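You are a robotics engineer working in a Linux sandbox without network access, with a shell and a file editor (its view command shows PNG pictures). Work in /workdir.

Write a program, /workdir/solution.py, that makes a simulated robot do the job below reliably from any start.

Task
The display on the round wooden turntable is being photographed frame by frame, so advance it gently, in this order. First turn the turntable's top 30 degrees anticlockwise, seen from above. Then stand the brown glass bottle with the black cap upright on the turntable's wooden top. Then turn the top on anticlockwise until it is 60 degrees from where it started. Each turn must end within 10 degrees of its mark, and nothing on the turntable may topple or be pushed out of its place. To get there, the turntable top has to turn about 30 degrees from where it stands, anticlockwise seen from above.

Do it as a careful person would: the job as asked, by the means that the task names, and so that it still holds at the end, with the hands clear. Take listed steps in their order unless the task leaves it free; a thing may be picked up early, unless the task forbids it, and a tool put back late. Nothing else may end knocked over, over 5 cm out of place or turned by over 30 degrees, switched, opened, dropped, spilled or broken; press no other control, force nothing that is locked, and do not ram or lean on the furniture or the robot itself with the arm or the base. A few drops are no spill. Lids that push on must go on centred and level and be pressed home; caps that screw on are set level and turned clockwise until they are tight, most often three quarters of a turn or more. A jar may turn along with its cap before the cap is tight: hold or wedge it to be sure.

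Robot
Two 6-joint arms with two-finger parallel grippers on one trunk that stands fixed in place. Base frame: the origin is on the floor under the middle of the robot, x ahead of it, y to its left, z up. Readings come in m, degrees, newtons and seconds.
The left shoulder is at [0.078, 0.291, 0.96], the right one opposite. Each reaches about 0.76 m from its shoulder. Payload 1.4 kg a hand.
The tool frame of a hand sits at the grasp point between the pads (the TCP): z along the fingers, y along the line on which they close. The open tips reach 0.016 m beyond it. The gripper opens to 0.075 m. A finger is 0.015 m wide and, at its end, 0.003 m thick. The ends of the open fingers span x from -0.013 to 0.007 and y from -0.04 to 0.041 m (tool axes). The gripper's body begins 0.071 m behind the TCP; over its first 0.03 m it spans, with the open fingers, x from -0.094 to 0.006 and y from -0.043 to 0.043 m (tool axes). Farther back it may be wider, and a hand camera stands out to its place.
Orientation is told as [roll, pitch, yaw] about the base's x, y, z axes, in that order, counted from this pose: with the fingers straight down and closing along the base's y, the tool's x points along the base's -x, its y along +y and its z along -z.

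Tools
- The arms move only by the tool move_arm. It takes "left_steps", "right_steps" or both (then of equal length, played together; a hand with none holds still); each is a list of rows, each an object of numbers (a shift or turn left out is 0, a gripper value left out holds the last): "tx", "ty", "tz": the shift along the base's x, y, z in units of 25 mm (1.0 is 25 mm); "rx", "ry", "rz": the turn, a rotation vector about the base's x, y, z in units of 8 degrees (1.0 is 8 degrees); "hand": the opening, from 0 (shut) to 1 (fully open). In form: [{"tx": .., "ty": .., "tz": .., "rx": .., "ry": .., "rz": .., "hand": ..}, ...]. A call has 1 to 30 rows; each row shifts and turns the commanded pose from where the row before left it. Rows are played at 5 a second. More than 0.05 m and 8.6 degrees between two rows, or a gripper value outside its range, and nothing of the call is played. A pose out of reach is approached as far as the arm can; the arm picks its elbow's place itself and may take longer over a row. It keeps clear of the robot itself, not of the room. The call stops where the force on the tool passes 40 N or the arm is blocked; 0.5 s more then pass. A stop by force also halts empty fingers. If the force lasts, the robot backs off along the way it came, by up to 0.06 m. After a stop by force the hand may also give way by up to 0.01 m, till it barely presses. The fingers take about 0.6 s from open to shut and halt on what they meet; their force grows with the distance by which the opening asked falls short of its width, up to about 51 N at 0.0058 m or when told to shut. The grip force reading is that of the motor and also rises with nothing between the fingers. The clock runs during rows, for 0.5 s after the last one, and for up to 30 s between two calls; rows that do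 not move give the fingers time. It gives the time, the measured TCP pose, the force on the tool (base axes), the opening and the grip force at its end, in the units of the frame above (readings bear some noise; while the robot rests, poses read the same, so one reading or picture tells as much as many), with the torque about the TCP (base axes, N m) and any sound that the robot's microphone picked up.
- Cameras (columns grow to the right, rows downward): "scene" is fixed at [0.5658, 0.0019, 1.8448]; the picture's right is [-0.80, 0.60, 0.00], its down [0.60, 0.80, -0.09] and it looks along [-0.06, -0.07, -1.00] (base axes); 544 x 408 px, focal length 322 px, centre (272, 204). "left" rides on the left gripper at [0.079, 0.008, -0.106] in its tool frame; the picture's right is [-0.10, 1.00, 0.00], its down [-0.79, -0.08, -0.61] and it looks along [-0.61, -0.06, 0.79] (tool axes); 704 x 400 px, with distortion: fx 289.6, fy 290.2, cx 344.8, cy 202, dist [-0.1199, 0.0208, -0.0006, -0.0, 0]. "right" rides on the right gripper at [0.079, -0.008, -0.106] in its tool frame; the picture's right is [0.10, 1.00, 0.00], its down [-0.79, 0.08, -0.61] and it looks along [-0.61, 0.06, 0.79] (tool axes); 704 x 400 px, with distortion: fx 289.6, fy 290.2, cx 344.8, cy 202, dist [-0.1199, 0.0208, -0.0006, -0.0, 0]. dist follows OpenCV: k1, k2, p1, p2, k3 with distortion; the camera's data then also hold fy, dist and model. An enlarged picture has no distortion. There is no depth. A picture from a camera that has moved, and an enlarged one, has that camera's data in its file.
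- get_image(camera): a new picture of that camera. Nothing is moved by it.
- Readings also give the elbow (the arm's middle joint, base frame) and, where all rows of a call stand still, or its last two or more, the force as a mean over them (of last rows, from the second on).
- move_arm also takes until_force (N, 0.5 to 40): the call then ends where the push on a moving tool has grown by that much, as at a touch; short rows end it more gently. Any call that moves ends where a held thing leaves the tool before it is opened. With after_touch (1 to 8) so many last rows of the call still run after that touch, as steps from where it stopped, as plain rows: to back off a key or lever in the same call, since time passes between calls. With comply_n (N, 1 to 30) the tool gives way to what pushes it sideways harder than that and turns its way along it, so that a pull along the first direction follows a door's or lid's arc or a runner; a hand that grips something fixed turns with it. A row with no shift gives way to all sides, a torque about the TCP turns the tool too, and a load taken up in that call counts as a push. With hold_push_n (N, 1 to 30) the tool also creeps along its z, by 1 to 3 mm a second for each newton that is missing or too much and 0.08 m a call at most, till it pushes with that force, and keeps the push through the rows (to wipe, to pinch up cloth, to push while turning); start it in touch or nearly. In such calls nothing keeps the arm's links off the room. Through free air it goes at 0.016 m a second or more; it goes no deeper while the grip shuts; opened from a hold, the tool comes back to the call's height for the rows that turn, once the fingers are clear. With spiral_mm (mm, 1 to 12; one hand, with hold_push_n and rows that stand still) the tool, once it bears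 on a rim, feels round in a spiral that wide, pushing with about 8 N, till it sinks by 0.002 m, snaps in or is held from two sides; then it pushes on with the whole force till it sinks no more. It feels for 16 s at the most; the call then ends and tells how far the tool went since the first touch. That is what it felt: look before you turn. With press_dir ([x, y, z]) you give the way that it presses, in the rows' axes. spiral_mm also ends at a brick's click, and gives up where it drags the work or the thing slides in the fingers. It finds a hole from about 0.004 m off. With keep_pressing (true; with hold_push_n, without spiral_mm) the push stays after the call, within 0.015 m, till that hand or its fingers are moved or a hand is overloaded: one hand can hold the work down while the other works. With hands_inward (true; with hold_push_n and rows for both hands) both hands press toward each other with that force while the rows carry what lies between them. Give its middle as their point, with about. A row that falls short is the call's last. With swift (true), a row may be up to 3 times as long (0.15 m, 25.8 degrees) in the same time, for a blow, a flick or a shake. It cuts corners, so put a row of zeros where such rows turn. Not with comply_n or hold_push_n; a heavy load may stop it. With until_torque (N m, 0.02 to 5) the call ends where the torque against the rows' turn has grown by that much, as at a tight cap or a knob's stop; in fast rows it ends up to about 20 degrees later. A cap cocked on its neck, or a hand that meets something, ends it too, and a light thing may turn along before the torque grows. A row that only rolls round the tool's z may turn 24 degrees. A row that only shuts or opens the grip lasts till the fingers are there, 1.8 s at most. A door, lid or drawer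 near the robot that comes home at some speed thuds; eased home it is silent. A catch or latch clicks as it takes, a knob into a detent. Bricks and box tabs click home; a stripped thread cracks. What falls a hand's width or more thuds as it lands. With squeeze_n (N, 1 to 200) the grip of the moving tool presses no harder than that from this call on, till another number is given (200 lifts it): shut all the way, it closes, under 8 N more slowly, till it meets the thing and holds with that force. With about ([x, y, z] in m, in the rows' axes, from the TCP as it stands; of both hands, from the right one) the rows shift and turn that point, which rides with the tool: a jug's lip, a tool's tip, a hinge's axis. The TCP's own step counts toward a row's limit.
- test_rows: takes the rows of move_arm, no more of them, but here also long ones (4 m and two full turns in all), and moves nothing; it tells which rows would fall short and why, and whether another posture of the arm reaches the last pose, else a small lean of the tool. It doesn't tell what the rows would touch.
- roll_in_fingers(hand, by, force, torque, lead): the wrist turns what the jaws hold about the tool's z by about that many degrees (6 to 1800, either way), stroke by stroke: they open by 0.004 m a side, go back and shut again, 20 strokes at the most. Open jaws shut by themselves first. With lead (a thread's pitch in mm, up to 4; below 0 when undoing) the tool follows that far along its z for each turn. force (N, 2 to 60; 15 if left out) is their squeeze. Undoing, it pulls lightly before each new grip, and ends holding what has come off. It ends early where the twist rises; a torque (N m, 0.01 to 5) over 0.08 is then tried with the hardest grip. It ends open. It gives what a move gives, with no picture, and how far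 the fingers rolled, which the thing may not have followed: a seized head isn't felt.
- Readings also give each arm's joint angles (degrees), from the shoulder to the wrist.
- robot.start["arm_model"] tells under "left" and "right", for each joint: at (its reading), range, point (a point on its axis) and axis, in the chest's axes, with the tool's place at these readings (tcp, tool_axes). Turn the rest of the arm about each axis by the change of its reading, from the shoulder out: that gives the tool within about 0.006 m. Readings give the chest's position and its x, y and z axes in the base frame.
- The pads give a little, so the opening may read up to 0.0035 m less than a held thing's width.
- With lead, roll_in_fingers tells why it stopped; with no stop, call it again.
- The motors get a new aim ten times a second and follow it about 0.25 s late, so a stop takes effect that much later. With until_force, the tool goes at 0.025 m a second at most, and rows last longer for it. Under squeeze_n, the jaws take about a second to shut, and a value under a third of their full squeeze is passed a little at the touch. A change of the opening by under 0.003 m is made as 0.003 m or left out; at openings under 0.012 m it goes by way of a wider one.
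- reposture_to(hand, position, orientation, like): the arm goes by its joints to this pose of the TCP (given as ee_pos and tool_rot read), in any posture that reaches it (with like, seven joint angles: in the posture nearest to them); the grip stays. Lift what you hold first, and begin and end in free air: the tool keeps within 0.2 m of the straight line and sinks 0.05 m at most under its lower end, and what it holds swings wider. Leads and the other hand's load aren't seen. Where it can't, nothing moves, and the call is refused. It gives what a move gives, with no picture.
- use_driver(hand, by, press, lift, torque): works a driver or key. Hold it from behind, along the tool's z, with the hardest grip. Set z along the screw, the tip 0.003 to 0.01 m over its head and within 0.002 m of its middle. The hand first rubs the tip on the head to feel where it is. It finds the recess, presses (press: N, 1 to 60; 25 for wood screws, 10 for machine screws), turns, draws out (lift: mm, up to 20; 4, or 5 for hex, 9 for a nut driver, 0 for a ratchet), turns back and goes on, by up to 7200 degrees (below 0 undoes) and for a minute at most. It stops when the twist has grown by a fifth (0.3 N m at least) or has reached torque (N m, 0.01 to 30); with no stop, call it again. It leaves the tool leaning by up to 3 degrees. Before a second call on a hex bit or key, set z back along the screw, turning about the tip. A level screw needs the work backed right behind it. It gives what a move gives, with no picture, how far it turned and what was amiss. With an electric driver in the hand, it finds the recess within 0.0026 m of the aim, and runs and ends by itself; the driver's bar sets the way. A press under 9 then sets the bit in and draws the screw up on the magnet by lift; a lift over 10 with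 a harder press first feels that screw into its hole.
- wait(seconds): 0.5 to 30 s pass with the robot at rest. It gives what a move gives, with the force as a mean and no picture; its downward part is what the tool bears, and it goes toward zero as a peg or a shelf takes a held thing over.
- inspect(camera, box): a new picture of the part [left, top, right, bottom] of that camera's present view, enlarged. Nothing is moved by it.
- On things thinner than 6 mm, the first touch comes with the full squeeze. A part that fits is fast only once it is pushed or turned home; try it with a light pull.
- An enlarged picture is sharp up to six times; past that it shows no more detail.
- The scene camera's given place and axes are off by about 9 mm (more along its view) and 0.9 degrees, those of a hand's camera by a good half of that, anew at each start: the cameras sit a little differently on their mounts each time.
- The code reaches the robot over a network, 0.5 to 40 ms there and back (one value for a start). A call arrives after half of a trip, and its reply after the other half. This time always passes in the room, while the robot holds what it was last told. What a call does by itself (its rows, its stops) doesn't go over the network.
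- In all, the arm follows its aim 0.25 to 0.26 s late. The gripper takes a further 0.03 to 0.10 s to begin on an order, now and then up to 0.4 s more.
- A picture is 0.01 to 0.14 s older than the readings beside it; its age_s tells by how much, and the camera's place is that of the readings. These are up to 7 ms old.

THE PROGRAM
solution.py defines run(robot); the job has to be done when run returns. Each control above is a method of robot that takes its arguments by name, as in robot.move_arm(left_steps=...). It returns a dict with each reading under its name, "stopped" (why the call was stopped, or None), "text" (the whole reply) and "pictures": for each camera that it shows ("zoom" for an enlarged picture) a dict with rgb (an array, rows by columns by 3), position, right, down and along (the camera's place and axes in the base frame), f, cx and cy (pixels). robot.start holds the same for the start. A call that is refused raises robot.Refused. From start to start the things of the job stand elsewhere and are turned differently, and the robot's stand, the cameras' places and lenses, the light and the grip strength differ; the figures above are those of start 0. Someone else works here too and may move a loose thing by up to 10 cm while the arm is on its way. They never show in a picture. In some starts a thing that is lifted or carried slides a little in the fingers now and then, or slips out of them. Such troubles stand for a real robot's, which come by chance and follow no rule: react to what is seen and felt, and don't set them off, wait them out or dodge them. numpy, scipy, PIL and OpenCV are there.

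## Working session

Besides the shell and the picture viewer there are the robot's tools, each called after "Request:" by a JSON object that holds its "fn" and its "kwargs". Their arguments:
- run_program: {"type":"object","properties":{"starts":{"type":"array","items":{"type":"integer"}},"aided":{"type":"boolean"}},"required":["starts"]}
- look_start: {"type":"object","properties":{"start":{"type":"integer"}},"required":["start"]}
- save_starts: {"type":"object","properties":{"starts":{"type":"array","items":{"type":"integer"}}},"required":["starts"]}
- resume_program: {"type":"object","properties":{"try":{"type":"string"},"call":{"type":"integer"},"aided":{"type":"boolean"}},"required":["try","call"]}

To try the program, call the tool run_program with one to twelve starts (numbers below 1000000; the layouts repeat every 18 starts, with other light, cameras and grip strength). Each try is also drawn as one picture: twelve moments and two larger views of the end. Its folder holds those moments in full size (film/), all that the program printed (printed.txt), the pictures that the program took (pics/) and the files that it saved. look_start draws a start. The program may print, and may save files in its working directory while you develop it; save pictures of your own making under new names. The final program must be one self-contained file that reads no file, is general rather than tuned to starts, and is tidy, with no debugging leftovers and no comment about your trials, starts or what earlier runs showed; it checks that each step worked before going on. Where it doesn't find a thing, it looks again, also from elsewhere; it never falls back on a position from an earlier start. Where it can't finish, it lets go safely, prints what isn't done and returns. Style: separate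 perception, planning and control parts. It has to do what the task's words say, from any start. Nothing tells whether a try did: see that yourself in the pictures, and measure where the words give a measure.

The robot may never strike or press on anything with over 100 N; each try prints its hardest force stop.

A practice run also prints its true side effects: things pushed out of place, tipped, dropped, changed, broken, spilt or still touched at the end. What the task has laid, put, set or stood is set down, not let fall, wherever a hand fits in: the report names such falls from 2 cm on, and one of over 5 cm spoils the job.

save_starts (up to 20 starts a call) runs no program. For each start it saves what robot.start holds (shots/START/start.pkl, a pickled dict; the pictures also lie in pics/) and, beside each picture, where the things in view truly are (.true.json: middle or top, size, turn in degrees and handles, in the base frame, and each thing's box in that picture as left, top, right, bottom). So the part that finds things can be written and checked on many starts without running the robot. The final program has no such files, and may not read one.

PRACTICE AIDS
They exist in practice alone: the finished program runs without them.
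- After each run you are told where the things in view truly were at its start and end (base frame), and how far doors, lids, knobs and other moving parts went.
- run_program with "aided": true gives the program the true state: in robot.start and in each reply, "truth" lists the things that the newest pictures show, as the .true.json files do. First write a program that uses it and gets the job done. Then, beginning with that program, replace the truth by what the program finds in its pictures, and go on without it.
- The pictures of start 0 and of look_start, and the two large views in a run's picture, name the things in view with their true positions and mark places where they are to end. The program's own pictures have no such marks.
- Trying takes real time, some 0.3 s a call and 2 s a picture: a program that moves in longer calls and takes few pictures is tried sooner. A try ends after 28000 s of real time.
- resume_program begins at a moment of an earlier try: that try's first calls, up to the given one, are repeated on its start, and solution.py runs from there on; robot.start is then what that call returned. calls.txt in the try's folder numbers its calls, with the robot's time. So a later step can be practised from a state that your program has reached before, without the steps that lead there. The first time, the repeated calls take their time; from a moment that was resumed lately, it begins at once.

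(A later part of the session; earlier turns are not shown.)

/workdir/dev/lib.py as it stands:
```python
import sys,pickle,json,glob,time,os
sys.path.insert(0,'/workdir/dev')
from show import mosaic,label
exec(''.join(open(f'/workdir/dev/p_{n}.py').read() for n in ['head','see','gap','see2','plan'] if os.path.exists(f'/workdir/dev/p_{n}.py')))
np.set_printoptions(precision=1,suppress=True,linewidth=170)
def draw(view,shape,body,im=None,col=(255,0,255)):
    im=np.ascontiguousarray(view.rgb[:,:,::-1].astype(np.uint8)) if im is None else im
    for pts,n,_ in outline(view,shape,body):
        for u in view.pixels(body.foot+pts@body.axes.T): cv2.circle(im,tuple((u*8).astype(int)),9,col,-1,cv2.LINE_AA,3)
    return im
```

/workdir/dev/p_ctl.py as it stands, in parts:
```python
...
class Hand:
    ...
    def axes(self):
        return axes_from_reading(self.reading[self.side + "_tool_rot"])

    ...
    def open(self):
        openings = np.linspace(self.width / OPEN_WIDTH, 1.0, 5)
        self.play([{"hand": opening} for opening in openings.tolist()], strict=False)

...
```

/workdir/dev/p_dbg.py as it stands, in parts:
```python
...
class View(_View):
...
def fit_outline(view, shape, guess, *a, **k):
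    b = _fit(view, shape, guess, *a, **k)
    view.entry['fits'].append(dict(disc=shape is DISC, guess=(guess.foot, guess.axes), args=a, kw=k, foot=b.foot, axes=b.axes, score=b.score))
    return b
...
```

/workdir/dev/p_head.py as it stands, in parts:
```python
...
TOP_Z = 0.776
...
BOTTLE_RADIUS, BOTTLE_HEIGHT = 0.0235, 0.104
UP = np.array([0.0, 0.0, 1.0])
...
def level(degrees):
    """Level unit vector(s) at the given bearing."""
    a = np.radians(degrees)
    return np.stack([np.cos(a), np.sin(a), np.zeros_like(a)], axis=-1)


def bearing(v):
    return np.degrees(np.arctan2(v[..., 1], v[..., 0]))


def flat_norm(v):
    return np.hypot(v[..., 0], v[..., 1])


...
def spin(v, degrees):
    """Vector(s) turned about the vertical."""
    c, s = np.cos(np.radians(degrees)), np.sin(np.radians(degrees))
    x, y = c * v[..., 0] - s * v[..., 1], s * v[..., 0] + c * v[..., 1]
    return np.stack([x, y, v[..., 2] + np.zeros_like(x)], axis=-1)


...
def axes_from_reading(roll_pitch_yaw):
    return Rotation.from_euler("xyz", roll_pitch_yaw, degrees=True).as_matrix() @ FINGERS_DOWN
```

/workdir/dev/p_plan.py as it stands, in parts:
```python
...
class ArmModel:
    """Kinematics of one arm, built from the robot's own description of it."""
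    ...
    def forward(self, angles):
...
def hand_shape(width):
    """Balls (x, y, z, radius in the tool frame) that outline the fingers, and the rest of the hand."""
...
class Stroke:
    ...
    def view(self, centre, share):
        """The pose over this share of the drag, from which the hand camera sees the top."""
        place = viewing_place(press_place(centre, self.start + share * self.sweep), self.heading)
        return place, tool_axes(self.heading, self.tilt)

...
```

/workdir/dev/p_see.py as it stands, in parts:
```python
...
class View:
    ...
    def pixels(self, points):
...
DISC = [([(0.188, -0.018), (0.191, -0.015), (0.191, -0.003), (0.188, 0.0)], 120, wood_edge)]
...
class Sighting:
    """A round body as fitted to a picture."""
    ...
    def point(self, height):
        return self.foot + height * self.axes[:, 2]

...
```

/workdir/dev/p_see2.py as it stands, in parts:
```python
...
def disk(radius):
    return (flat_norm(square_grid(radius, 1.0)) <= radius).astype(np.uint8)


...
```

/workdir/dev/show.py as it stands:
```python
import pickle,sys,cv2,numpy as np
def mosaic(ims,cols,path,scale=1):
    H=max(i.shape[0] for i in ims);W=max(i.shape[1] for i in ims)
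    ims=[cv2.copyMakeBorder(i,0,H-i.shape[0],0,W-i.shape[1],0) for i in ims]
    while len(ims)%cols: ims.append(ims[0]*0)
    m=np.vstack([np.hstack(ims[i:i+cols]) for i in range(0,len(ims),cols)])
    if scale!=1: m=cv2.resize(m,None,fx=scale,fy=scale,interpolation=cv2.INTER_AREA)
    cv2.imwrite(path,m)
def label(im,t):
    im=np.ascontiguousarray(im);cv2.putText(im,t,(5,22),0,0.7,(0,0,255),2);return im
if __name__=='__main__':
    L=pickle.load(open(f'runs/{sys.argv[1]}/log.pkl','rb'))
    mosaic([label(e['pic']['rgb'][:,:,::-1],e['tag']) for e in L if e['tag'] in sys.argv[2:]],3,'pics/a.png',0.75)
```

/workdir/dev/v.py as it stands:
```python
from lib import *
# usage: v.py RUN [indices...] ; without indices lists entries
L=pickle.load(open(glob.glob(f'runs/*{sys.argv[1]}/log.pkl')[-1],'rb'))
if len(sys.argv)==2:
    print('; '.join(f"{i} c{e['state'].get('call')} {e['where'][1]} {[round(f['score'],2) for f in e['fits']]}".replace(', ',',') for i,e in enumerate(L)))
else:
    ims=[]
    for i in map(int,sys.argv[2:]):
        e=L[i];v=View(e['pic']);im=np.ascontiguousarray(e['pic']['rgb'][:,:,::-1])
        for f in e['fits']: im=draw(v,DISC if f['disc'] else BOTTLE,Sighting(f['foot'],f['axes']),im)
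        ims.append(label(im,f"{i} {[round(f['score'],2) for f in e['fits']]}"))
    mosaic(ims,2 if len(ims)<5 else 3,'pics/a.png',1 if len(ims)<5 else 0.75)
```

View /workdir/pics/a.png

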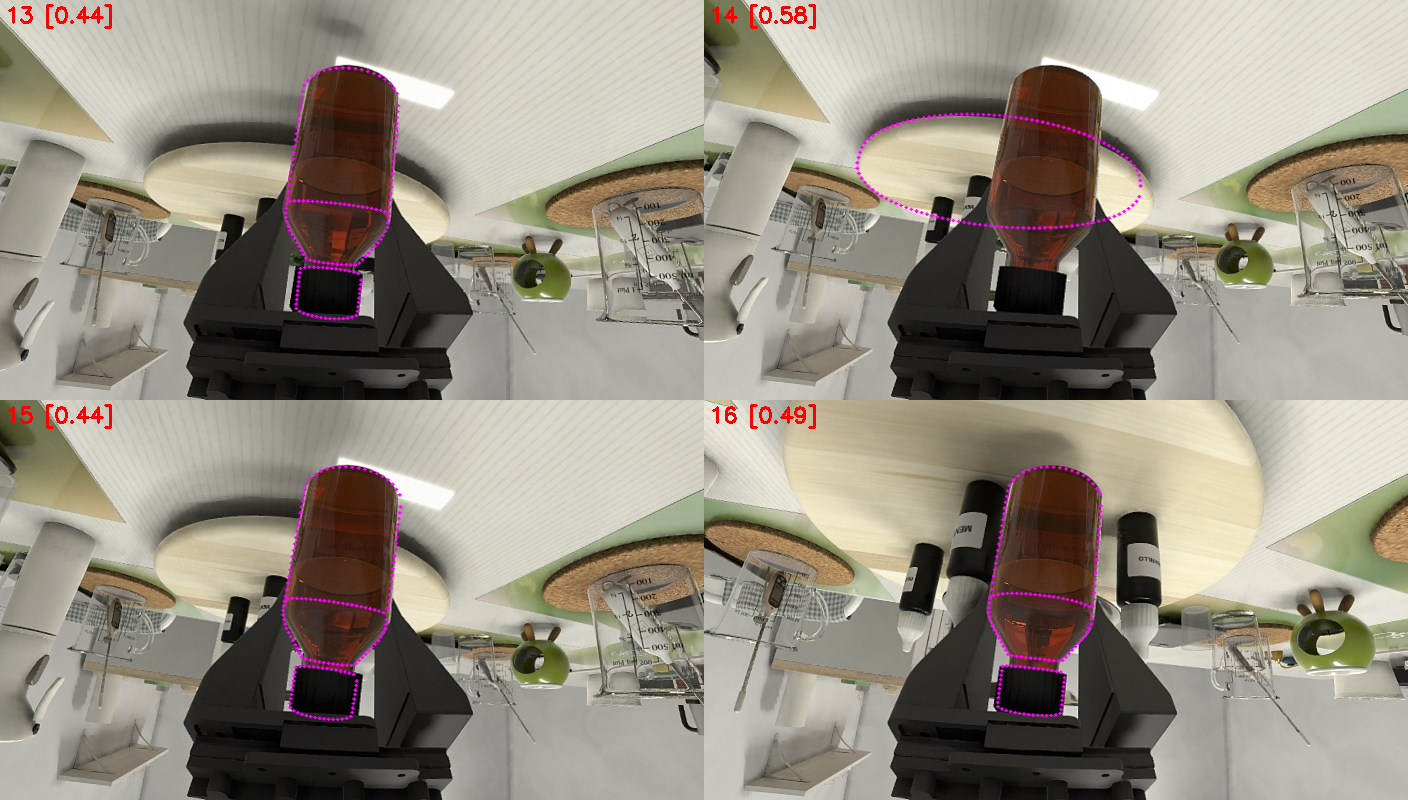

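```bash
cd /workdir; cat runs/017_start9/printed.txt | cut -c1-220 | head -60; echo; cat runs/017_start13/printed.txt | cut -c1-220 | head -30; sed -n 44,80p runs/017_start9/calls.txt | cut -c1-200
```

```text
  c5 surv 0.0 155.0 [-336,151,-36] [-341,151,23]0
   right 205.0 30.0 11.6 35.0 0.8
  c12 bear True [6,4,7]
  c21 surv 27.5 182.5 [-336,151,-36] [-341,151,23]0
   right 45.0 32.5 -6.7 177 7.6
  c53 stops so far: 1, the hardest at 40 N
  c53 stopped in row 2 (right hand): the force on the tool passed its limit at 40 N (the readings are from after the stop); the commanded pose is now the me
This step is begun anew: the right arm was stopped: stopped in row 2 (right hand): the force on the tool passed its limit at 40 N (the readings are from after the stop); the commanded pose is now the measured one
  c54 stops so far: 1, the hardest at 40 N
  c55 stops so far: 1, the hardest at 40 N
  c55 bear True [-4,0,3]
  c56 stops so far: 1, the hardest at 40 N
  c57 stops so far: 1, the hardest at 40 N
  c58 stops so far: 2, the hardest at 40 N
  c58 stopped in row 10 (right hand): the force on the tool passed its limit at 40 N (the readings are from after the stop); the commanded pose is now the m
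  c59 stops so far: 2, the hardest at 40 N
  c62 surv 27.0 181.8 [-133,-11,0] [-137,-12,59]0
   right 215.0 33.0 28.9 35.0 3.5
  c64 stops so far: 2, the hardest at 40 N
  c66 stops so far: 2, the hardest at 40 N
  c67 stops so far: 2, the hardest at 40 N
  c68 stops so far: 2, the hardest at 40 N
  c69 stops so far: 2, the hardest at 40 N
  c70 stops so far: 2, the hardest at 40 N
  c71 stops so far: 2, the hardest at 40 N
  c71 bear True [-6,0,5]
  c72 right hand out of reach, approached as far as the arm can: row 18 (row 18: the arm is stretched; short by 0.004 m and 0.0 degrees)
  c72 stops so far: 2, the hardest at 40 N
  c73 stops so far: 2, the hardest at 40 N
  c74 stops so far: 3, the hardest at 40 N
  c74 stopped in row 2 (right hand): the force on the tool passed its limit at 40 N (the readings are from after the stop); the commanded pose is now the me
This step is begun anew: the right arm was stopped: stopped in row 2 (right hand): the force on the tool passed its limit at 40 N (the readings are from after the stop); the commanded pose is now the measured one
  c75 stops so far: 3, the hardest at 40 N
  c76 stops so far: 3, the hardest at 40 N
  c80 surv 48.5 203.6 [-119,-62,0] [-123,-62,59]0
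   left 140.0 11.5 -8.0 35.0 1.6
  c82 stops so far: 3, the hardest at 40 N
  c84 stops so far: 3, the hardest at 40 N
  c85 stops so far: 4, the hardest at 40 N
  c85 stopped in row 1 (left hand): the arm was blocked; the commanded pose is now the measured one
This step is begun anew: the left arm was stopped: stopped in row 1 (left hand): the arm was blocked; the commanded pose is now the measured one
  c86 stops so far: 4, the hardest at 40 N
  c87 stops so far: 4, the hardest at 40 N
  c90 surv 48.5 203.6 [-119,-61,0] [-123,-62,59]0
   left 140.0 11.5 -8.0 35.0 1.6
  c92 stops so far: 4, the hardest at 40 N
  c94 stops so far: 4, the hardest at 40 N
  c95 stops so far: 4, the hardest at 40 N
  c95 bear False [-20,12,-26]
This step is begun anew: the fingertips didn't meet the top
  c96 stops so far: 4, the hardest at 40 N
  c97 stops so far: 4, the hardest at 40 N
  c100 surv 47.5 202.7 [-121,-60,0] [-124,-59,59]0
   left 140.0 12.5 -8.1 35.0 1.6
  c102 stops so far: 4, the hardest at 40 N
  c104 left hand out of reach, approached as far as the arm can: row 14 (row 14: the arm is stretched; short by 0.005 m and 0.0 degrees)
  c104 stops so far: 4, the hardest at 40 N
This step is begun anew: the left arm was stopped: out of reach
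  c105 stops so far: 4, the hardest at 40 N
  c106 stops so far: 4, the hardest at 40 N

  c7 surv 0.0 155.0 [-351,50,-36] [-351,53,23]0
   right 205.0 30.0 18.0 35.0 1.0
  c17 bear True [3,1,6]
  c25 surv 29.5 184.6 [-351,50,-36] [-351,53,23]0
   left 45.0 -22.2 -0.2 -177 8.1
  c56 bear True [2,-2,-3]
  c63 surv 29.5 184.9 [-155,-8,0] [-158,-6,59]0
   left 125.0 30.5 0.3 35.0 1.8
  c67 left hand out of reach, approached as far as the arm can: row 16 (row 16: the arm is stretched; short by 0.009 m and 0.0 degrees)
This step is begun anew: the left arm was stopped: out of reach
  c73 surv 29.5 184.9 [-156,-7,0] [-158,-6,59]0
   left 125.0 30.5 0.2 35.0 2.0
  c77 left hand out of reach, approached as far as the arm can: row 16 (row 16: the arm is stretched; short by 0.012 m and 0.0 degrees)
This step is begun anew: the left arm was stopped: out of reach
  c83 surv 30.0 184.9 [-155,-8,0] [-158,-6,59]0
   left 125.0 30.0 0.3 35.0 1.9
  c87 left hand out of reach, approached as far as the arm can: row 15 (row 15: the arm is stretched; short by 0.003 m and 0.0 degrees)
This step is begun anew: the left arm was stopped: out of reach
  c93 surv 29.5 184.9 [-156,-8,0] [-158,-6,59]0
   left 125.0 30.5 0.3 35.0 2.0
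  c97 left hand out of reach, approached as far as the arm can: row 16 (row 16: the arm is stretched; short by 0.013 m and 0.0 degrees)
This step is begun anew: the left arm was stopped: out of reach
  c103 surv 30.0 184.9 [-155,-8,0] [-158,-6,59]0
   left 125.0 30.0 0.3 35.0 1.9
  c107 left hand out of reach, approached as far as the arm can: row 16 (row 16: the arm is stretched; short by 0.012 m and 0.0 degrees)
This step is begun anew: the left arm was stopped: out of reach
  c113 surv 29.5 184.9 [-156,-7,0] [-158,-6,59]0
Not done: turning the top to 60 degrees (the top stands at 30 degrees).
44 76.3 s move_arm
45 76.4 s get_image
46 76.8 s get_image
47 80.5 s move_arm
48 81.5 s move_arm
49 82.4 s move_arm
50 83.4 s move_arm
51 84.3 s move_arm
52 84.3 s get_image
53 85.6 s move_arm
54 86.6 s move_arm
55 87.9 s move_arm
56 89.4 s move_arm
57 91.2 s move_arm
58 94.2 s move_arm
59 99.9 s move_arm
60 100.0 s get_image
61 100.0 s inspect
62 101.7 s inspect
63 102.1 s test_rows
64 107.0 s move_arm
65 107.1 s get_image
66 111.2 s move_arm
67 112.1 s move_arm
68 114.2 s move_arm
69 115.4 s move_arm
70 117.3 s move_arm
71 118.0 s move_arm
72 122.2 s move_arm
73 123.1 s move_arm
74 124.6 s move_arm
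75 126.8 s move_arm
76 132.3 s move_arm
77 133.1 s reposture_to
78 133.1 s get_image
79 133.1 s inspect
80 134.6 s inspect
```

```bash
cd /workdir; cat > dev/t10.py <<'F'
from lib import *
st=pickle.load(open('shots/9/start.pkl','rb'))
arm=ArmModel(st,'right')
print(st['arm_model']['right']['range'], st['arm_model']['right']['at'])
np.set_printoptions(precision=3)
print(arm.points, arm.directions, arm.tcp)
for e in (0,5,10,15,20,25,30,40,50,65,90):
    a=arm.SEED.copy(); a[2]=e
    tcp,_,p,_=arm.forward(a[None])
    print(e, np.linalg.norm((p[0,3]-p[0,1])[[0,2]]).round(4))
for n in range(18):
    T={t['name']:t for t in json.load(open(f'shots/{n}/pics/000_scene.true.json'))['things']}
    print(n,np.array(T['turntable top']['centre'])[:2],np.array(T['lemon fragrance bottle']['centre'])[:2])
F
python3 dev/t10.py
```

```text
[[-148.0, 173.0], [-88.0, 118.0], [0.0, 0.0], [2.0, 175.0], [-88.0, 88.0], [2.0, 178.0], [-118.0, 118.0]] [31.86, 16.84, 0.0, 89.04, 73.5, 90.26, 31.86]
[[ 0.06  -0.3    0.919]
 [ 0.077 -0.289  0.96 ]
 [ 0.142 -0.249  1.213]
 [ 0.356 -0.116  1.203]
 [ 0.39  -0.095  1.13 ]
 [ 0.357 -0.116  1.094]] [[ 0.     0.     1.   ]
 [-0.527  0.85   0.   ]
 [-0.527  0.85   0.   ]
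 [-0.527  0.85   0.   ]
 [-0.85  -0.527 -0.011]
 [ 0.012  0.002 -1.   ]] [ 0.315 -0.115  0.963]
0 0.5126
5 0.5148
10 0.516
15 0.5162
20 0.5155
25 0.5138
30 0.5111
40 0.5028
50 0.4906
65 0.4655
90 0.4061
0 [ 0.712 -0.069] [0.469 0.062]
1 [ 0.455 -0.481] [ 0.231 -0.344]
2 [ 0.712 -0.069] [ 0.457 -0.021]
3 [ 0.712 -0.019] [0.481 0.036]
4 [ 0.762 -0.069] [0.458 0.057]
5 [ 0.762 -0.019] [ 0.467 -0.072]
6 [ 0.712 -0.019] [0.434 0.136]
7 [ 0.662 -0.069] [ 0.43  -0.089]
8 [ 0.762 -0.069] [0.529 0.053]
9 [ 0.762 -0.069] [0.421 0.082]
10 [ 0.712 -0.119] [ 0.38  -0.073]
11 [ 0.662 -0.069] [ 0.38  -0.025]
12 [ 0.712 -0.069] [0.403 0.08 ]
13 [ 0.762 -0.019] [0.411 0.034]
14 [ 0.662 -0.069] [ 0.333 -0.044]
15 [ 0.712 -0.069] [0.403 0.013]
16 [ 0.762 -0.069] [0.42  0.012]
17 [ 0.662 -0.119] [ 0.35  -0.113]
```

```bash
cd /workdir; python3 dev/v.py 017_start9; cat runs/017_start9/holds.txt; ls runs/017_start9 runs/017_start9/film; python3 - <<'F'
import pickle
L=pickle.load(open('/workdir/runs/017_start9/log.pkl','rb'))
for i,e in enumerate(L):
    s=e['state']
    if 40<s.get('call',0)<56: print(i,s['call'],s['right_ee_pos'],s['right_tool_rot'],s['left_ee_pos'])
F
```

```text
0 c3 survey [0.64,0.32,0.31,0.32]; 1 c4 close_up [0.76,0.16,0.18,0.13,0.13]; 2 c5 close_up [0.55]; 3 c8 look [0.82]; 4 c19 survey [0.64,0.32,0.3,0.33]; 5 c20 close_up [0.82,0.15,0.07,0.13,0.12]; 6 c21 close_up [0.54]; 7 c24 look [0.7]; 8 c27 look [0.76]; 9 c33 look [0.39]; 10 c38 look [0.36]; 11 c42 look [0.41]; 12 c45 look [0.64]; 13 c46 look [0.38]; 14 c52 look [0.33]; 15 c60 survey [0.86,0.31,0.31,0.27]; 16 c61 close_up [0.81,0.64,0.16,0.07,0.13]; 17 c62 close_up [0.57]; 18 c65 look [0.89]; 19 c78 survey [0.85,0.32,0.31,0.32]; 20 c79 close_up [0.78,0.64,0.15,0.17,0.12]; 21 c80 close_up [0.58]; 22 c83 look [0.79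]; 23 c88 survey [0.85,0.32,0.33,0.3]; 24 c89 close_up [0.8,0.66,0.17,0.07,0.14]; 25 c90 close_up [0.61]; 26 c93 look [0.8]; 27 c98 survey [0.87,0.32,0.31,0.33]; 28 c99 close_up [0.81,0.63,0.1,0.07,0.13]; 29 c100 close_up [0.59]; 30 c103 look [0.79]; 31 c108 survey [0.86,0.32,0.31,0.33]; 32 c109 close_up [0.81,0.66,0.16,0.07,0.12]; 33 c110 close_up [0.57]; 34 c113 look [0.79]; 35 c118 survey [0.86,0.31,0.31,0.33]; 36 c119 close_up [0.8,0.64,0.17,0.08,0.12]; 37 c120 close_up [0.56]
38 0.0441 [4,-2,-3] -47.9 -2.0 0.36 [-340,148,23]0 [-342,169,36]
42 0.0439 [6,-1,1] -44.2 0.6 0.41 [-279,-6,61]4 [-273,3,74]
46 0.0439 [4,-2,-1] -48.0 -1.2 0.38 [-282,-8,84]4 [-275,1,97]
52 0.0439 [4,-3,2] -48.3 -1.0 0.33 [-133,-8,83]3 [-106,10,120]
runs/017_start9:
calls.txt
film
film.png
holds.txt
log.pkl
pics
printed.txt
solution.py

runs/017_start9/film:
00_0s.png
01_17s.png
02_37s.png
03_54s.png
04_74s.png
05_91s.png
06_107s.png
07_132s.png
08_154s.png
09_177s.png
10_198s.png
11_220s.png
11 42 [0.4887, -0.0664, 0.8406] [-0.3, -44.1, -5.6] [0.1703, 0.4915, 1.0299]
12 45 [0.4868, -0.068, 0.8641] [-1.8, -42.7, -4.6] [0.1703, 0.4915, 1.0299]
13 46 [0.4868, -0.068, 0.8641] [-1.8, -42.7, -4.6] [0.1703, 0.4915, 1.0299]
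14 52 [0.6561, -0.0589, 0.8871] [0.9, -45.7, -7.2] [0.1702, 0.4914, 1.0299]
```

```bash
cd /workdir; cat > dev/t11.py <<'F'
from lib import *
for p in sorted(glob.glob('runs/01[1-9]*/log.pkl')+glob.glob('runs/0[2-9]*/log.pkl')):
    L=pickle.load(open(p,'rb'))
    for i,e in enumerate(L):
        if e['where'][1]!='look' or not e['fits'] or not e['fits'][0]['disc']: continue
        s=e['state'];v=View(e['pic'])
        side=min(('left','right'),key=lambda k:np.linalg.norm(np.array(s[k+'_ee_pos'])-v.position))
        tcp=np.array(s[side+'_ee_pos']);A=axes_from_reading(s[side+'_tool_rot']);h=bearing(A[:,1])-90
        f=e['fits'][0];lev=Rotation.align_vectors([UP],[f['axes'][:,2]])[0]
        c=np.array(s['top']['centre']);c[2]=TOP_Z
        off=spin(tcp+lev.as_matrix()@(f['foot']-tcp)-c,-h)
        r=spin(lev.as_rotvec(degrees=True),-h)
        print(p.split('/')[1],i,side[0],'held' if s[side+'_gripper_width']>.02 else '    ','tilt %.0f'%np.degrees(np.arcsin(A[:,2]@level(h))),'true-read pitch %.1f roll %.1f'%(-r[1],r[0]),'off',(off*1000).round(),'%.2f'%f['score'])
F
python3 dev/t11.py
```

```text
011_start0 3 r      tilt 36 true-read pitch -2.1 roll -1.1 off [-15.   6.  -6.] 0.86
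011_start0 11 r held tilt 42 true-read pitch 1.4 roll -0.4 off [-8.  7.  1.] 0.68
011_start3 3 r      tilt 36 true-read pitch 2.1 roll 0.7 off [-13.  -9. -14.] 0.87
011_start3 11 r held tilt 36 true-read pitch 2.8 roll 2.0 off [ -7. -12.  -1.] 0.59
011_start3 18 r      tilt 35 true-read pitch 2.8 roll 0.8 off [-13. -11. -11.] 0.88
012_start1 4 r      tilt 35 true-read pitch 0.3 roll -3.4 off [-0. -1. 14.] 0.76
012_start1 12 r held tilt 29 true-read pitch -7.1 roll -0.9 off [-4. -6.  6.] 0.64
012_start1 19 r      tilt 35 true-read pitch -1.9 roll 4.6 off [ -9. -25.   5.] 0.81
012_start1 23 r      tilt 35 true-read pitch -3.2 roll -2.2 off [-1. -2. 12.] 0.80
012_start1 27 r      tilt 35 true-read pitch -0.7 roll 4.4 off [ -8. -23.   8.] 0.82
012_start1 31 r      tilt 35 true-read pitch -3.8 roll -2.2 off [-1. -4. 10.] 0.79
012_start1 35 r      tilt 35 true-read pitch -1.4 roll 4.0 off [ -9. -26.   5.] 0.83
012_start4 3 r      tilt 36 true-read pitch 0.7 roll -1.0 off [-12.  -2. -11.] 0.83
012_start4 11 r held tilt 37 true-read pitch 4.0 roll 1.4 off [-3. -0. -5.] 0.69
012_start4 18 r      tilt 36 true-read pitch 0.4 roll -1.6 off [-12.  -2. -12.] 0.80
012_start6 3 r      tilt 36 true-read pitch -1.9 roll -0.0 off [ 1.  8. -6.] 0.87
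012_start6 11 l held tilt 44 true-read pitch 0.7 roll -0.1 off [-20. -12.   6.] 0.72
012_start6 18 r      tilt 36 true-read pitch 0.8 roll 1.0 off [4. 7. 1.] 0.80
012_start6 22 l      tilt 35 true-read pitch 0.1 roll 1.7 off [-19. -13.   2.] 0.78
012_start7 4 r      tilt 35 true-read pitch -3.1 roll -0.7 off [ 1. -2. -4.] 0.76
012_start7 12 r held tilt 37 true-read pitch 1.9 roll 2.5 off [-0.  3.  3.] 0.79
012_start7 19 r      tilt 35 true-read pitch -3.1 roll -2.7 off [-8.  3.  5.] 0.71
012_start8 3 r      tilt 36 true-read pitch -1.5 roll -2.6 off [-6.  6. -3.] 0.77
012_start8 11 r held tilt 43 true-read pitch -2.1 roll -0.1 off [-2.  7.  2.] 0.64
012_start8 18 r      tilt 36 true-read pitch 1.1 roll -0.3 off [-0.  8.  3.] 0.80
012_start9 3 r      tilt 36 true-read pitch -6.0 roll -0.5 off [-6. -1.  0.] 0.82
014_start1 4 r      tilt 35 true-read pitch 0.7 roll -3.0 off [ 0. -1. 15.] 0.75
014_start1 12 r held tilt 0 true-read pitch -4.4 roll -2.4 off [16. -8.  2.] 0.55
014_start1 19 r      tilt 35 true-read pitch -3.2 roll -3.2 off [-5. -3.  5.] 0.80
017_start1 4 r      tilt 35 true-read pitch 0.3 roll -3.6 off [-1. -1. 15.] 0.75
017_start1 13 r held tilt -0 true-read pitch -1.4 roll -3.8 off [ 33. -10. -13.] 0.87
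017_start1 19 r      tilt 35 true-read pitch -2.5 roll -3.7 off [-2. -4.  5.] 0.76
017_start10 3 r      tilt 36 true-read pitch 0.4 roll -0.2 off [-10.  -6.  -7.] 0.79
017_start10 12 r held tilt 36 true-read pitch 3.5 roll 1.8 off [-4. -7.  2.] 0.54
017_start10 18 r      tilt 35 true-read pitch 3.3 roll 0.8 off [-4. -3.  2.] 0.71
017_start11 3 r      tilt 35 true-read pitch -2.0 roll -4.0 off [-2. -9. -5.] 0.80
017_start11 12 r held tilt 43 true-read pitch -0.9 roll -3.8 off [-7. -8. -1.] 0.47
017_start11 18 r      tilt 35 true-read pitch -0.5 roll -2.5 off [ 3. -6.  0.] 0.78
017_start12 5 r      tilt 35 true-read pitch -4.4 roll -1.2 off [ 4. -2.  1.] 0.85
017_start12 14 r held tilt 36 true-read pitch -0.9 roll 1.8 off [21. -4. -2.] 0.58
017_start12 20 l      tilt 36 true-read pitch -2.5 roll 1.8 off [ 4.  7. 11.] 0.79
017_start13 5 r      tilt 36 true-read pitch -4.8 roll -0.8 off [-6.  9. -1.] 0.83
017_start13 14 l held tilt 43 true-read pitch -2.1 roll -1.7 off [-12.  -1.   7.] 0.55
017_start13 20 l      tilt 36 true-read pitch 3.0 roll -2.0 off [ 0.  1. 13.] 0.79
017_start13 24 l      tilt 36 true-read pitch 3.1 roll -1.8 off [ 0. -0. 12.] 0.78
017_start13 28 l      tilt 35 true-read pitch 3.1 roll -2.1 off [ 0.  0. 13.] 0.78
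017_start13 32 l      tilt 35 true-read pitch 3.2 roll -1.6 off [-1. -1. 12.] 0.79
017_start13 36 l      tilt 36 true-read pitch 3.2 roll -2.2 off [-1. -1. 14.] 0.77
017_start9 3 r      tilt 36 true-read pitch -6.0 roll -0.6 off [-7. -2.  1.] 0.82
017_start9 12 r held tilt 43 true-read pitch 6.4 roll -1.8 off [29.  6. 19.] 0.64
017_start9 18 r      tilt 38 true-read pitch -4.2 roll 1.9 off [-6. -7.  2.] 0.89
017_start9 22 l      tilt 36 true-read pitch -5.0 roll -0.0 off [-11. -12.  21.] 0.79
017_start9 26 l      tilt 36 true-read pitch -5.6 roll -0.2 off [-12. -14.  19.] 0.80
017_start9 30 l      tilt 36 true-read pitch -4.5 roll -0.2 off [-10. -14.  23.] 0.79
017_start9 34 l      tilt 36 true-read pitch -4.9 roll -0.1 off [-11. -13.  22.] 0.79
```

```bash
cd /workdir; python3 dev/v.py 017_start9 11 12 13 14; cp pics/a.png pics/b.png; python3 - <<'F'
import cv2,numpy as np
ims=[cv2.imread(f'/workdir/runs/017_start9/film/{n}.png') for n in ('04_74s','05_91s')]
print(ims[0].shape)
cv2.imwrite('/workdir/pics/a.png',np.hstack(ims))
F
```

```text
(400, 640, 3)
```

View /workdir/pics/b.png

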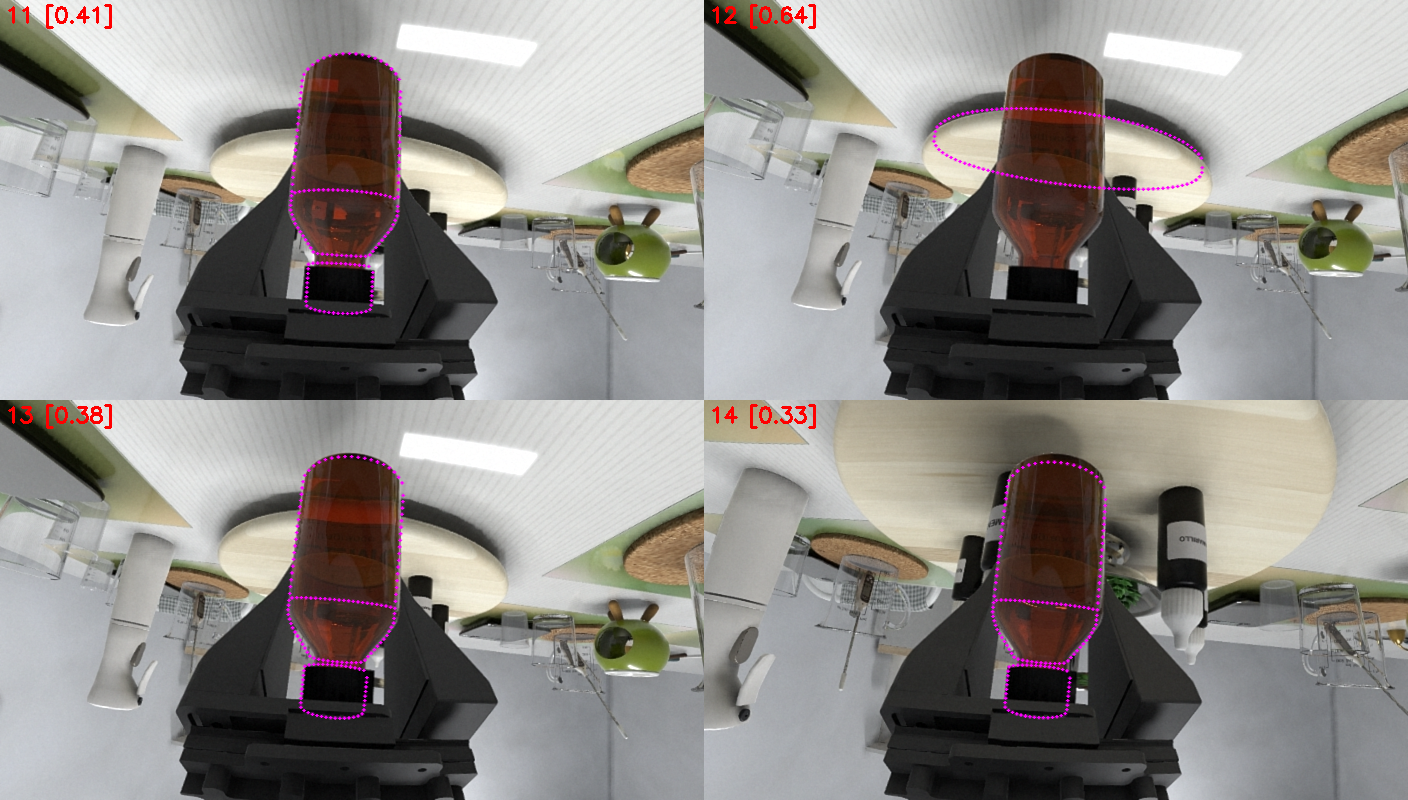

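View /workdir/pics/a.png

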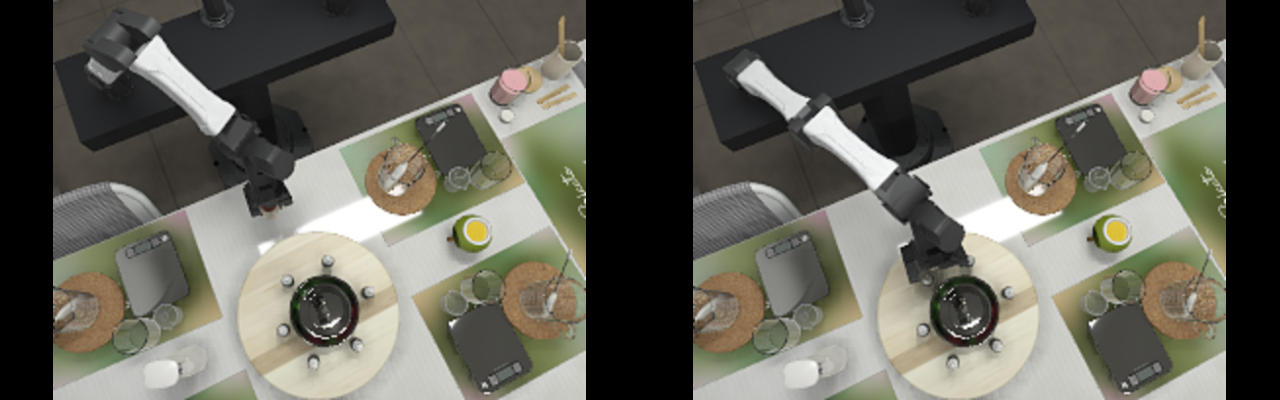

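```bash
cd /workdir; cat > dev/t12.py <<'F'
from lib import *
from multiprocessing import Pool
def cases():
    out=[]
    for p in sorted(glob.glob('runs/01[1-9]*/log.pkl')+glob.glob('runs/0[2-9]*/log.pkl')):
        L=pickle.load(open(p,'rb'))
        for i,e in enumerate(L):
            s=e['state']
            if e['where'][1]!='look' or not e['fits'] or all(f['disc'] for f in e['fits']) or 'top' not in s: continue
            pos=np.array(e['pic']['position'])
            side=min(('left','right'),key=lambda k:np.linalg.norm(np.array(s[k+'_ee_pos'])-pos))
            c=np.array(s['top']['centre']);c[2]=TOP_Z
            if not .04<s[side+'_gripper_width']<.05 or s['bottle']['centre'][2]<.83: continue
            out.append((p.split('/')[1],i,e,side,c))
    return out
def blank(view,points,grow=6):
    m=np.zeros(view.features.shape[:2],np.uint8)
    for P in points:
        cv2.fillConvexPoly(m,cv2.convexHull(view.pixels(P).round().astype(np.int32)),1)
    view.features[cv2.dilate(m,disk(grow))>0]=np.nan
def work(a):
    name,i,e,side,c=a;s=e['state']
    tcp=np.array(s[side+'_ee_pos']);A=axes_from_reading(s[side+'_tool_rot'])
    f=[f for f in e['fits'] if not f['disc']][0];b=Sighting(f['foot'],f['axes'])
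    tb=np.array(s['bottle']['centre'])-c
    res=[];ims=None
    for mode in (0,1):
        v=View(e['pic'])
        if mode:
            ring=level(np.arange(0.,360,20))
            body=np.vstack([b.foot+(BOTTLE_RADIUS*ring+h*UP)@b.axes.T for h in (0,BOTTLE_HEIGHT)])
            fingers=hand_shape(s[side+'_gripper_width'])[0][:,:3]
            blank(v,[body,tcp+fingers@A.T])
        d=fit_outline(v,DISC,Sighting(c),(0.018,0.018,0.010),(4.,4.,0.),tcp,searches=4)
        rel=d.axes.T@(b.point(.059)-d.foot)
        lev=Rotation.align_vectors([UP],[d.axes[:,2]])[0];r=spin(lev.as_rotvec(degrees=True),90-bearing(A[:,1]))
        res.append('dr %3.0f dz %3.0f p %4.1f s %.2f'%(1000*(flat_norm(rel)-flat_norm(tb)),1000*(rel[2]-tb[2]),-r[1],d.score))
        if mode:
            ims=np.ascontiguousarray(e['pic']['rgb'][:,:,::-1]);ims[np.isnan(v.features[...,0])]//=3
        if mode: ims=draw(v,DISC,d0,ims,(255,0,0));ims=draw(v,DISC,d,ims)
        d0=d
    return f'{name} {i} r {1000*flat_norm(tb):.0f} | '+' | '.join(res),label(ims,f'{name} {i}')
if __name__=='__main__':
    R=Pool(8).map(work,cases())
    for n,(t,_) in enumerate(R): print(n,t)
    pickle.dump([r[1] for r in R],open('/tmp/ims.pkl','wb'))
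F
nproc; time OMP_NUM_THREADS=1 python3 dev/t12.py
```

```text
2
0 011_start0 12 r 225 | dr  -6 dz   9 p  1.2 s 0.68 | dr -11 dz   7 p -0.7 s 0.54
1 011_start0 13 r 149 | dr -13 dz  -1 p -3.0 s 0.49 | dr -13 dz  -1 p -3.0 s 0.36
2 011_start3 12 r 234 | dr -10 dz   6 p  2.7 s 0.57 | dr -17 dz   9 p -1.4 s 0.49
3 011_start3 13 r 152 | dr -17 dz   5 p -2.5 s 0.43 | dr -17 dz   5 p -2.8 s 0.41
4 012_start1 13 r 208 | dr -11 dz   9 p -7.0 s 0.68 | dr  -7 dz   5 p -3.2 s 0.51
5 012_start1 14 r 157 | dr -14 dz   1 p -8.5 s 0.66 | dr  -5 dz   3 p -2.1 s 0.63
6 012_start4 12 r 220 | dr   1 dz   8 p  3.5 s 0.68 | dr  -6 dz   3 p  1.5 s 0.49
7 012_start4 13 r 151 | dr  -1 dz   3 p  3.4 s 0.51 | dr  -4 dz   5 p  0.8 s 0.44
8 012_start6 12 r 212 | dr -10 dz   6 p  0.6 s 0.71 | dr -17 dz  10 p -4.4 s 0.62
9 012_start6 13 r 157 | dr -11 dz   2 p -0.4 s 0.53 | dr -18 dz   8 p -5.4 s 0.40
10 012_start7 13 r 217 | dr  -6 dz   4 p  1.7 s 0.78 | dr  -7 dz   5 p  0.9 s 0.72
11 012_start7 14 r 163 | dr  -5 dz   1 p  2.5 s 0.55 | dr  -4 dz   1 p  2.5 s 0.48
12 012_start8 12 r 228 | dr -12 dz   7 p -2.1 s 0.65 | dr -11 dz   5 p -1.6 s 0.47
13 012_start8 13 r 157 | dr  -9 dz  -1 p -1.3 s 0.41 | dr  -9 dz  -0 p -1.9 s 0.40
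14 014_start1 13 r 192 | dr   6 dz  -6 p -4.1 s 0.55 | dr   7 dz  -7 p -6.0 s 0.52
15 014_start1 14 r 145 | dr -12 dz  10 p  1.3 s 0.56 | dr   1 dz   6 p -5.5 s 0.44
16 017_start1 14 r 225 | dr  -4 dz  10 p -3.1 s 0.85 | dr  -4 dz  10 p -3.2 s 0.93
17 017_start1 15 r 153 | dr  -6 dz   9 p -1.9 s 0.42 | dr   2 dz   4 p -5.0 s 0.47
18 017_start10 13 r 239 | dr  -2 dz   7 p  2.7 s 0.52 | dr  -8 dz   9 p -0.3 s 0.42
19 017_start10 14 r 149 | dr -10 dz   9 p -3.5 s 0.42 | dr  -9 dz   1 p -1.4 s 0.38
20 017_start11 13 r 268 | dr -16 dz   7 p -0.8 s 0.50 | dr -18 dz   7 p -1.8 s 0.44
21 017_start11 14 r 161 | dr  -9 dz   5 p -2.4 s 0.39 | dr -10 dz   2 p -2.7 s 0.41
22 017_start12 15 r 273 | dr   5 dz  18 p -0.9 s 0.58 | dr -10 dz   8 p -2.4 s 0.42
23 017_start12 16 r 130 | dr  -3 dz   2 p  1.4 s 0.44 | dr -12 dz   5 p -4.4 s 0.37
24 017_start13 15 r 257 | dr -12 dz   6 p -2.1 s 0.57 | dr -15 dz  11 p -5.0 s 0.46
25 017_start13 16 r 157 | dr -14 dz   6 p -6.2 s 0.41 | dr -16 dz   7 p -7.7 s 0.42
26 017_start9 13 r 282 | dr  28 dz   2 p  5.8 s 0.62 | dr -27 dz  13 p -9.8 s 0.46
27 017_start9 14 r 133 | dr  -6 dz   7 p -1.3 s 0.52 | dr -24 dz  15 p -11.4 s 0.41
real	0m16.288s
user	0m29.957s
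sys	0m1.376s
```

```bash
cd /workdir; cat > dev/m.py <<'F'
from lib import *
I=pickle.load(open('/tmp/ims.pkl','rb'));mosaic([I[int(i)] for i in sys.argv[1:]],2,'pics/a.png',1)
F
python3 dev/m.py 8 9 2 3 26 27
```

```text
(no output)
```

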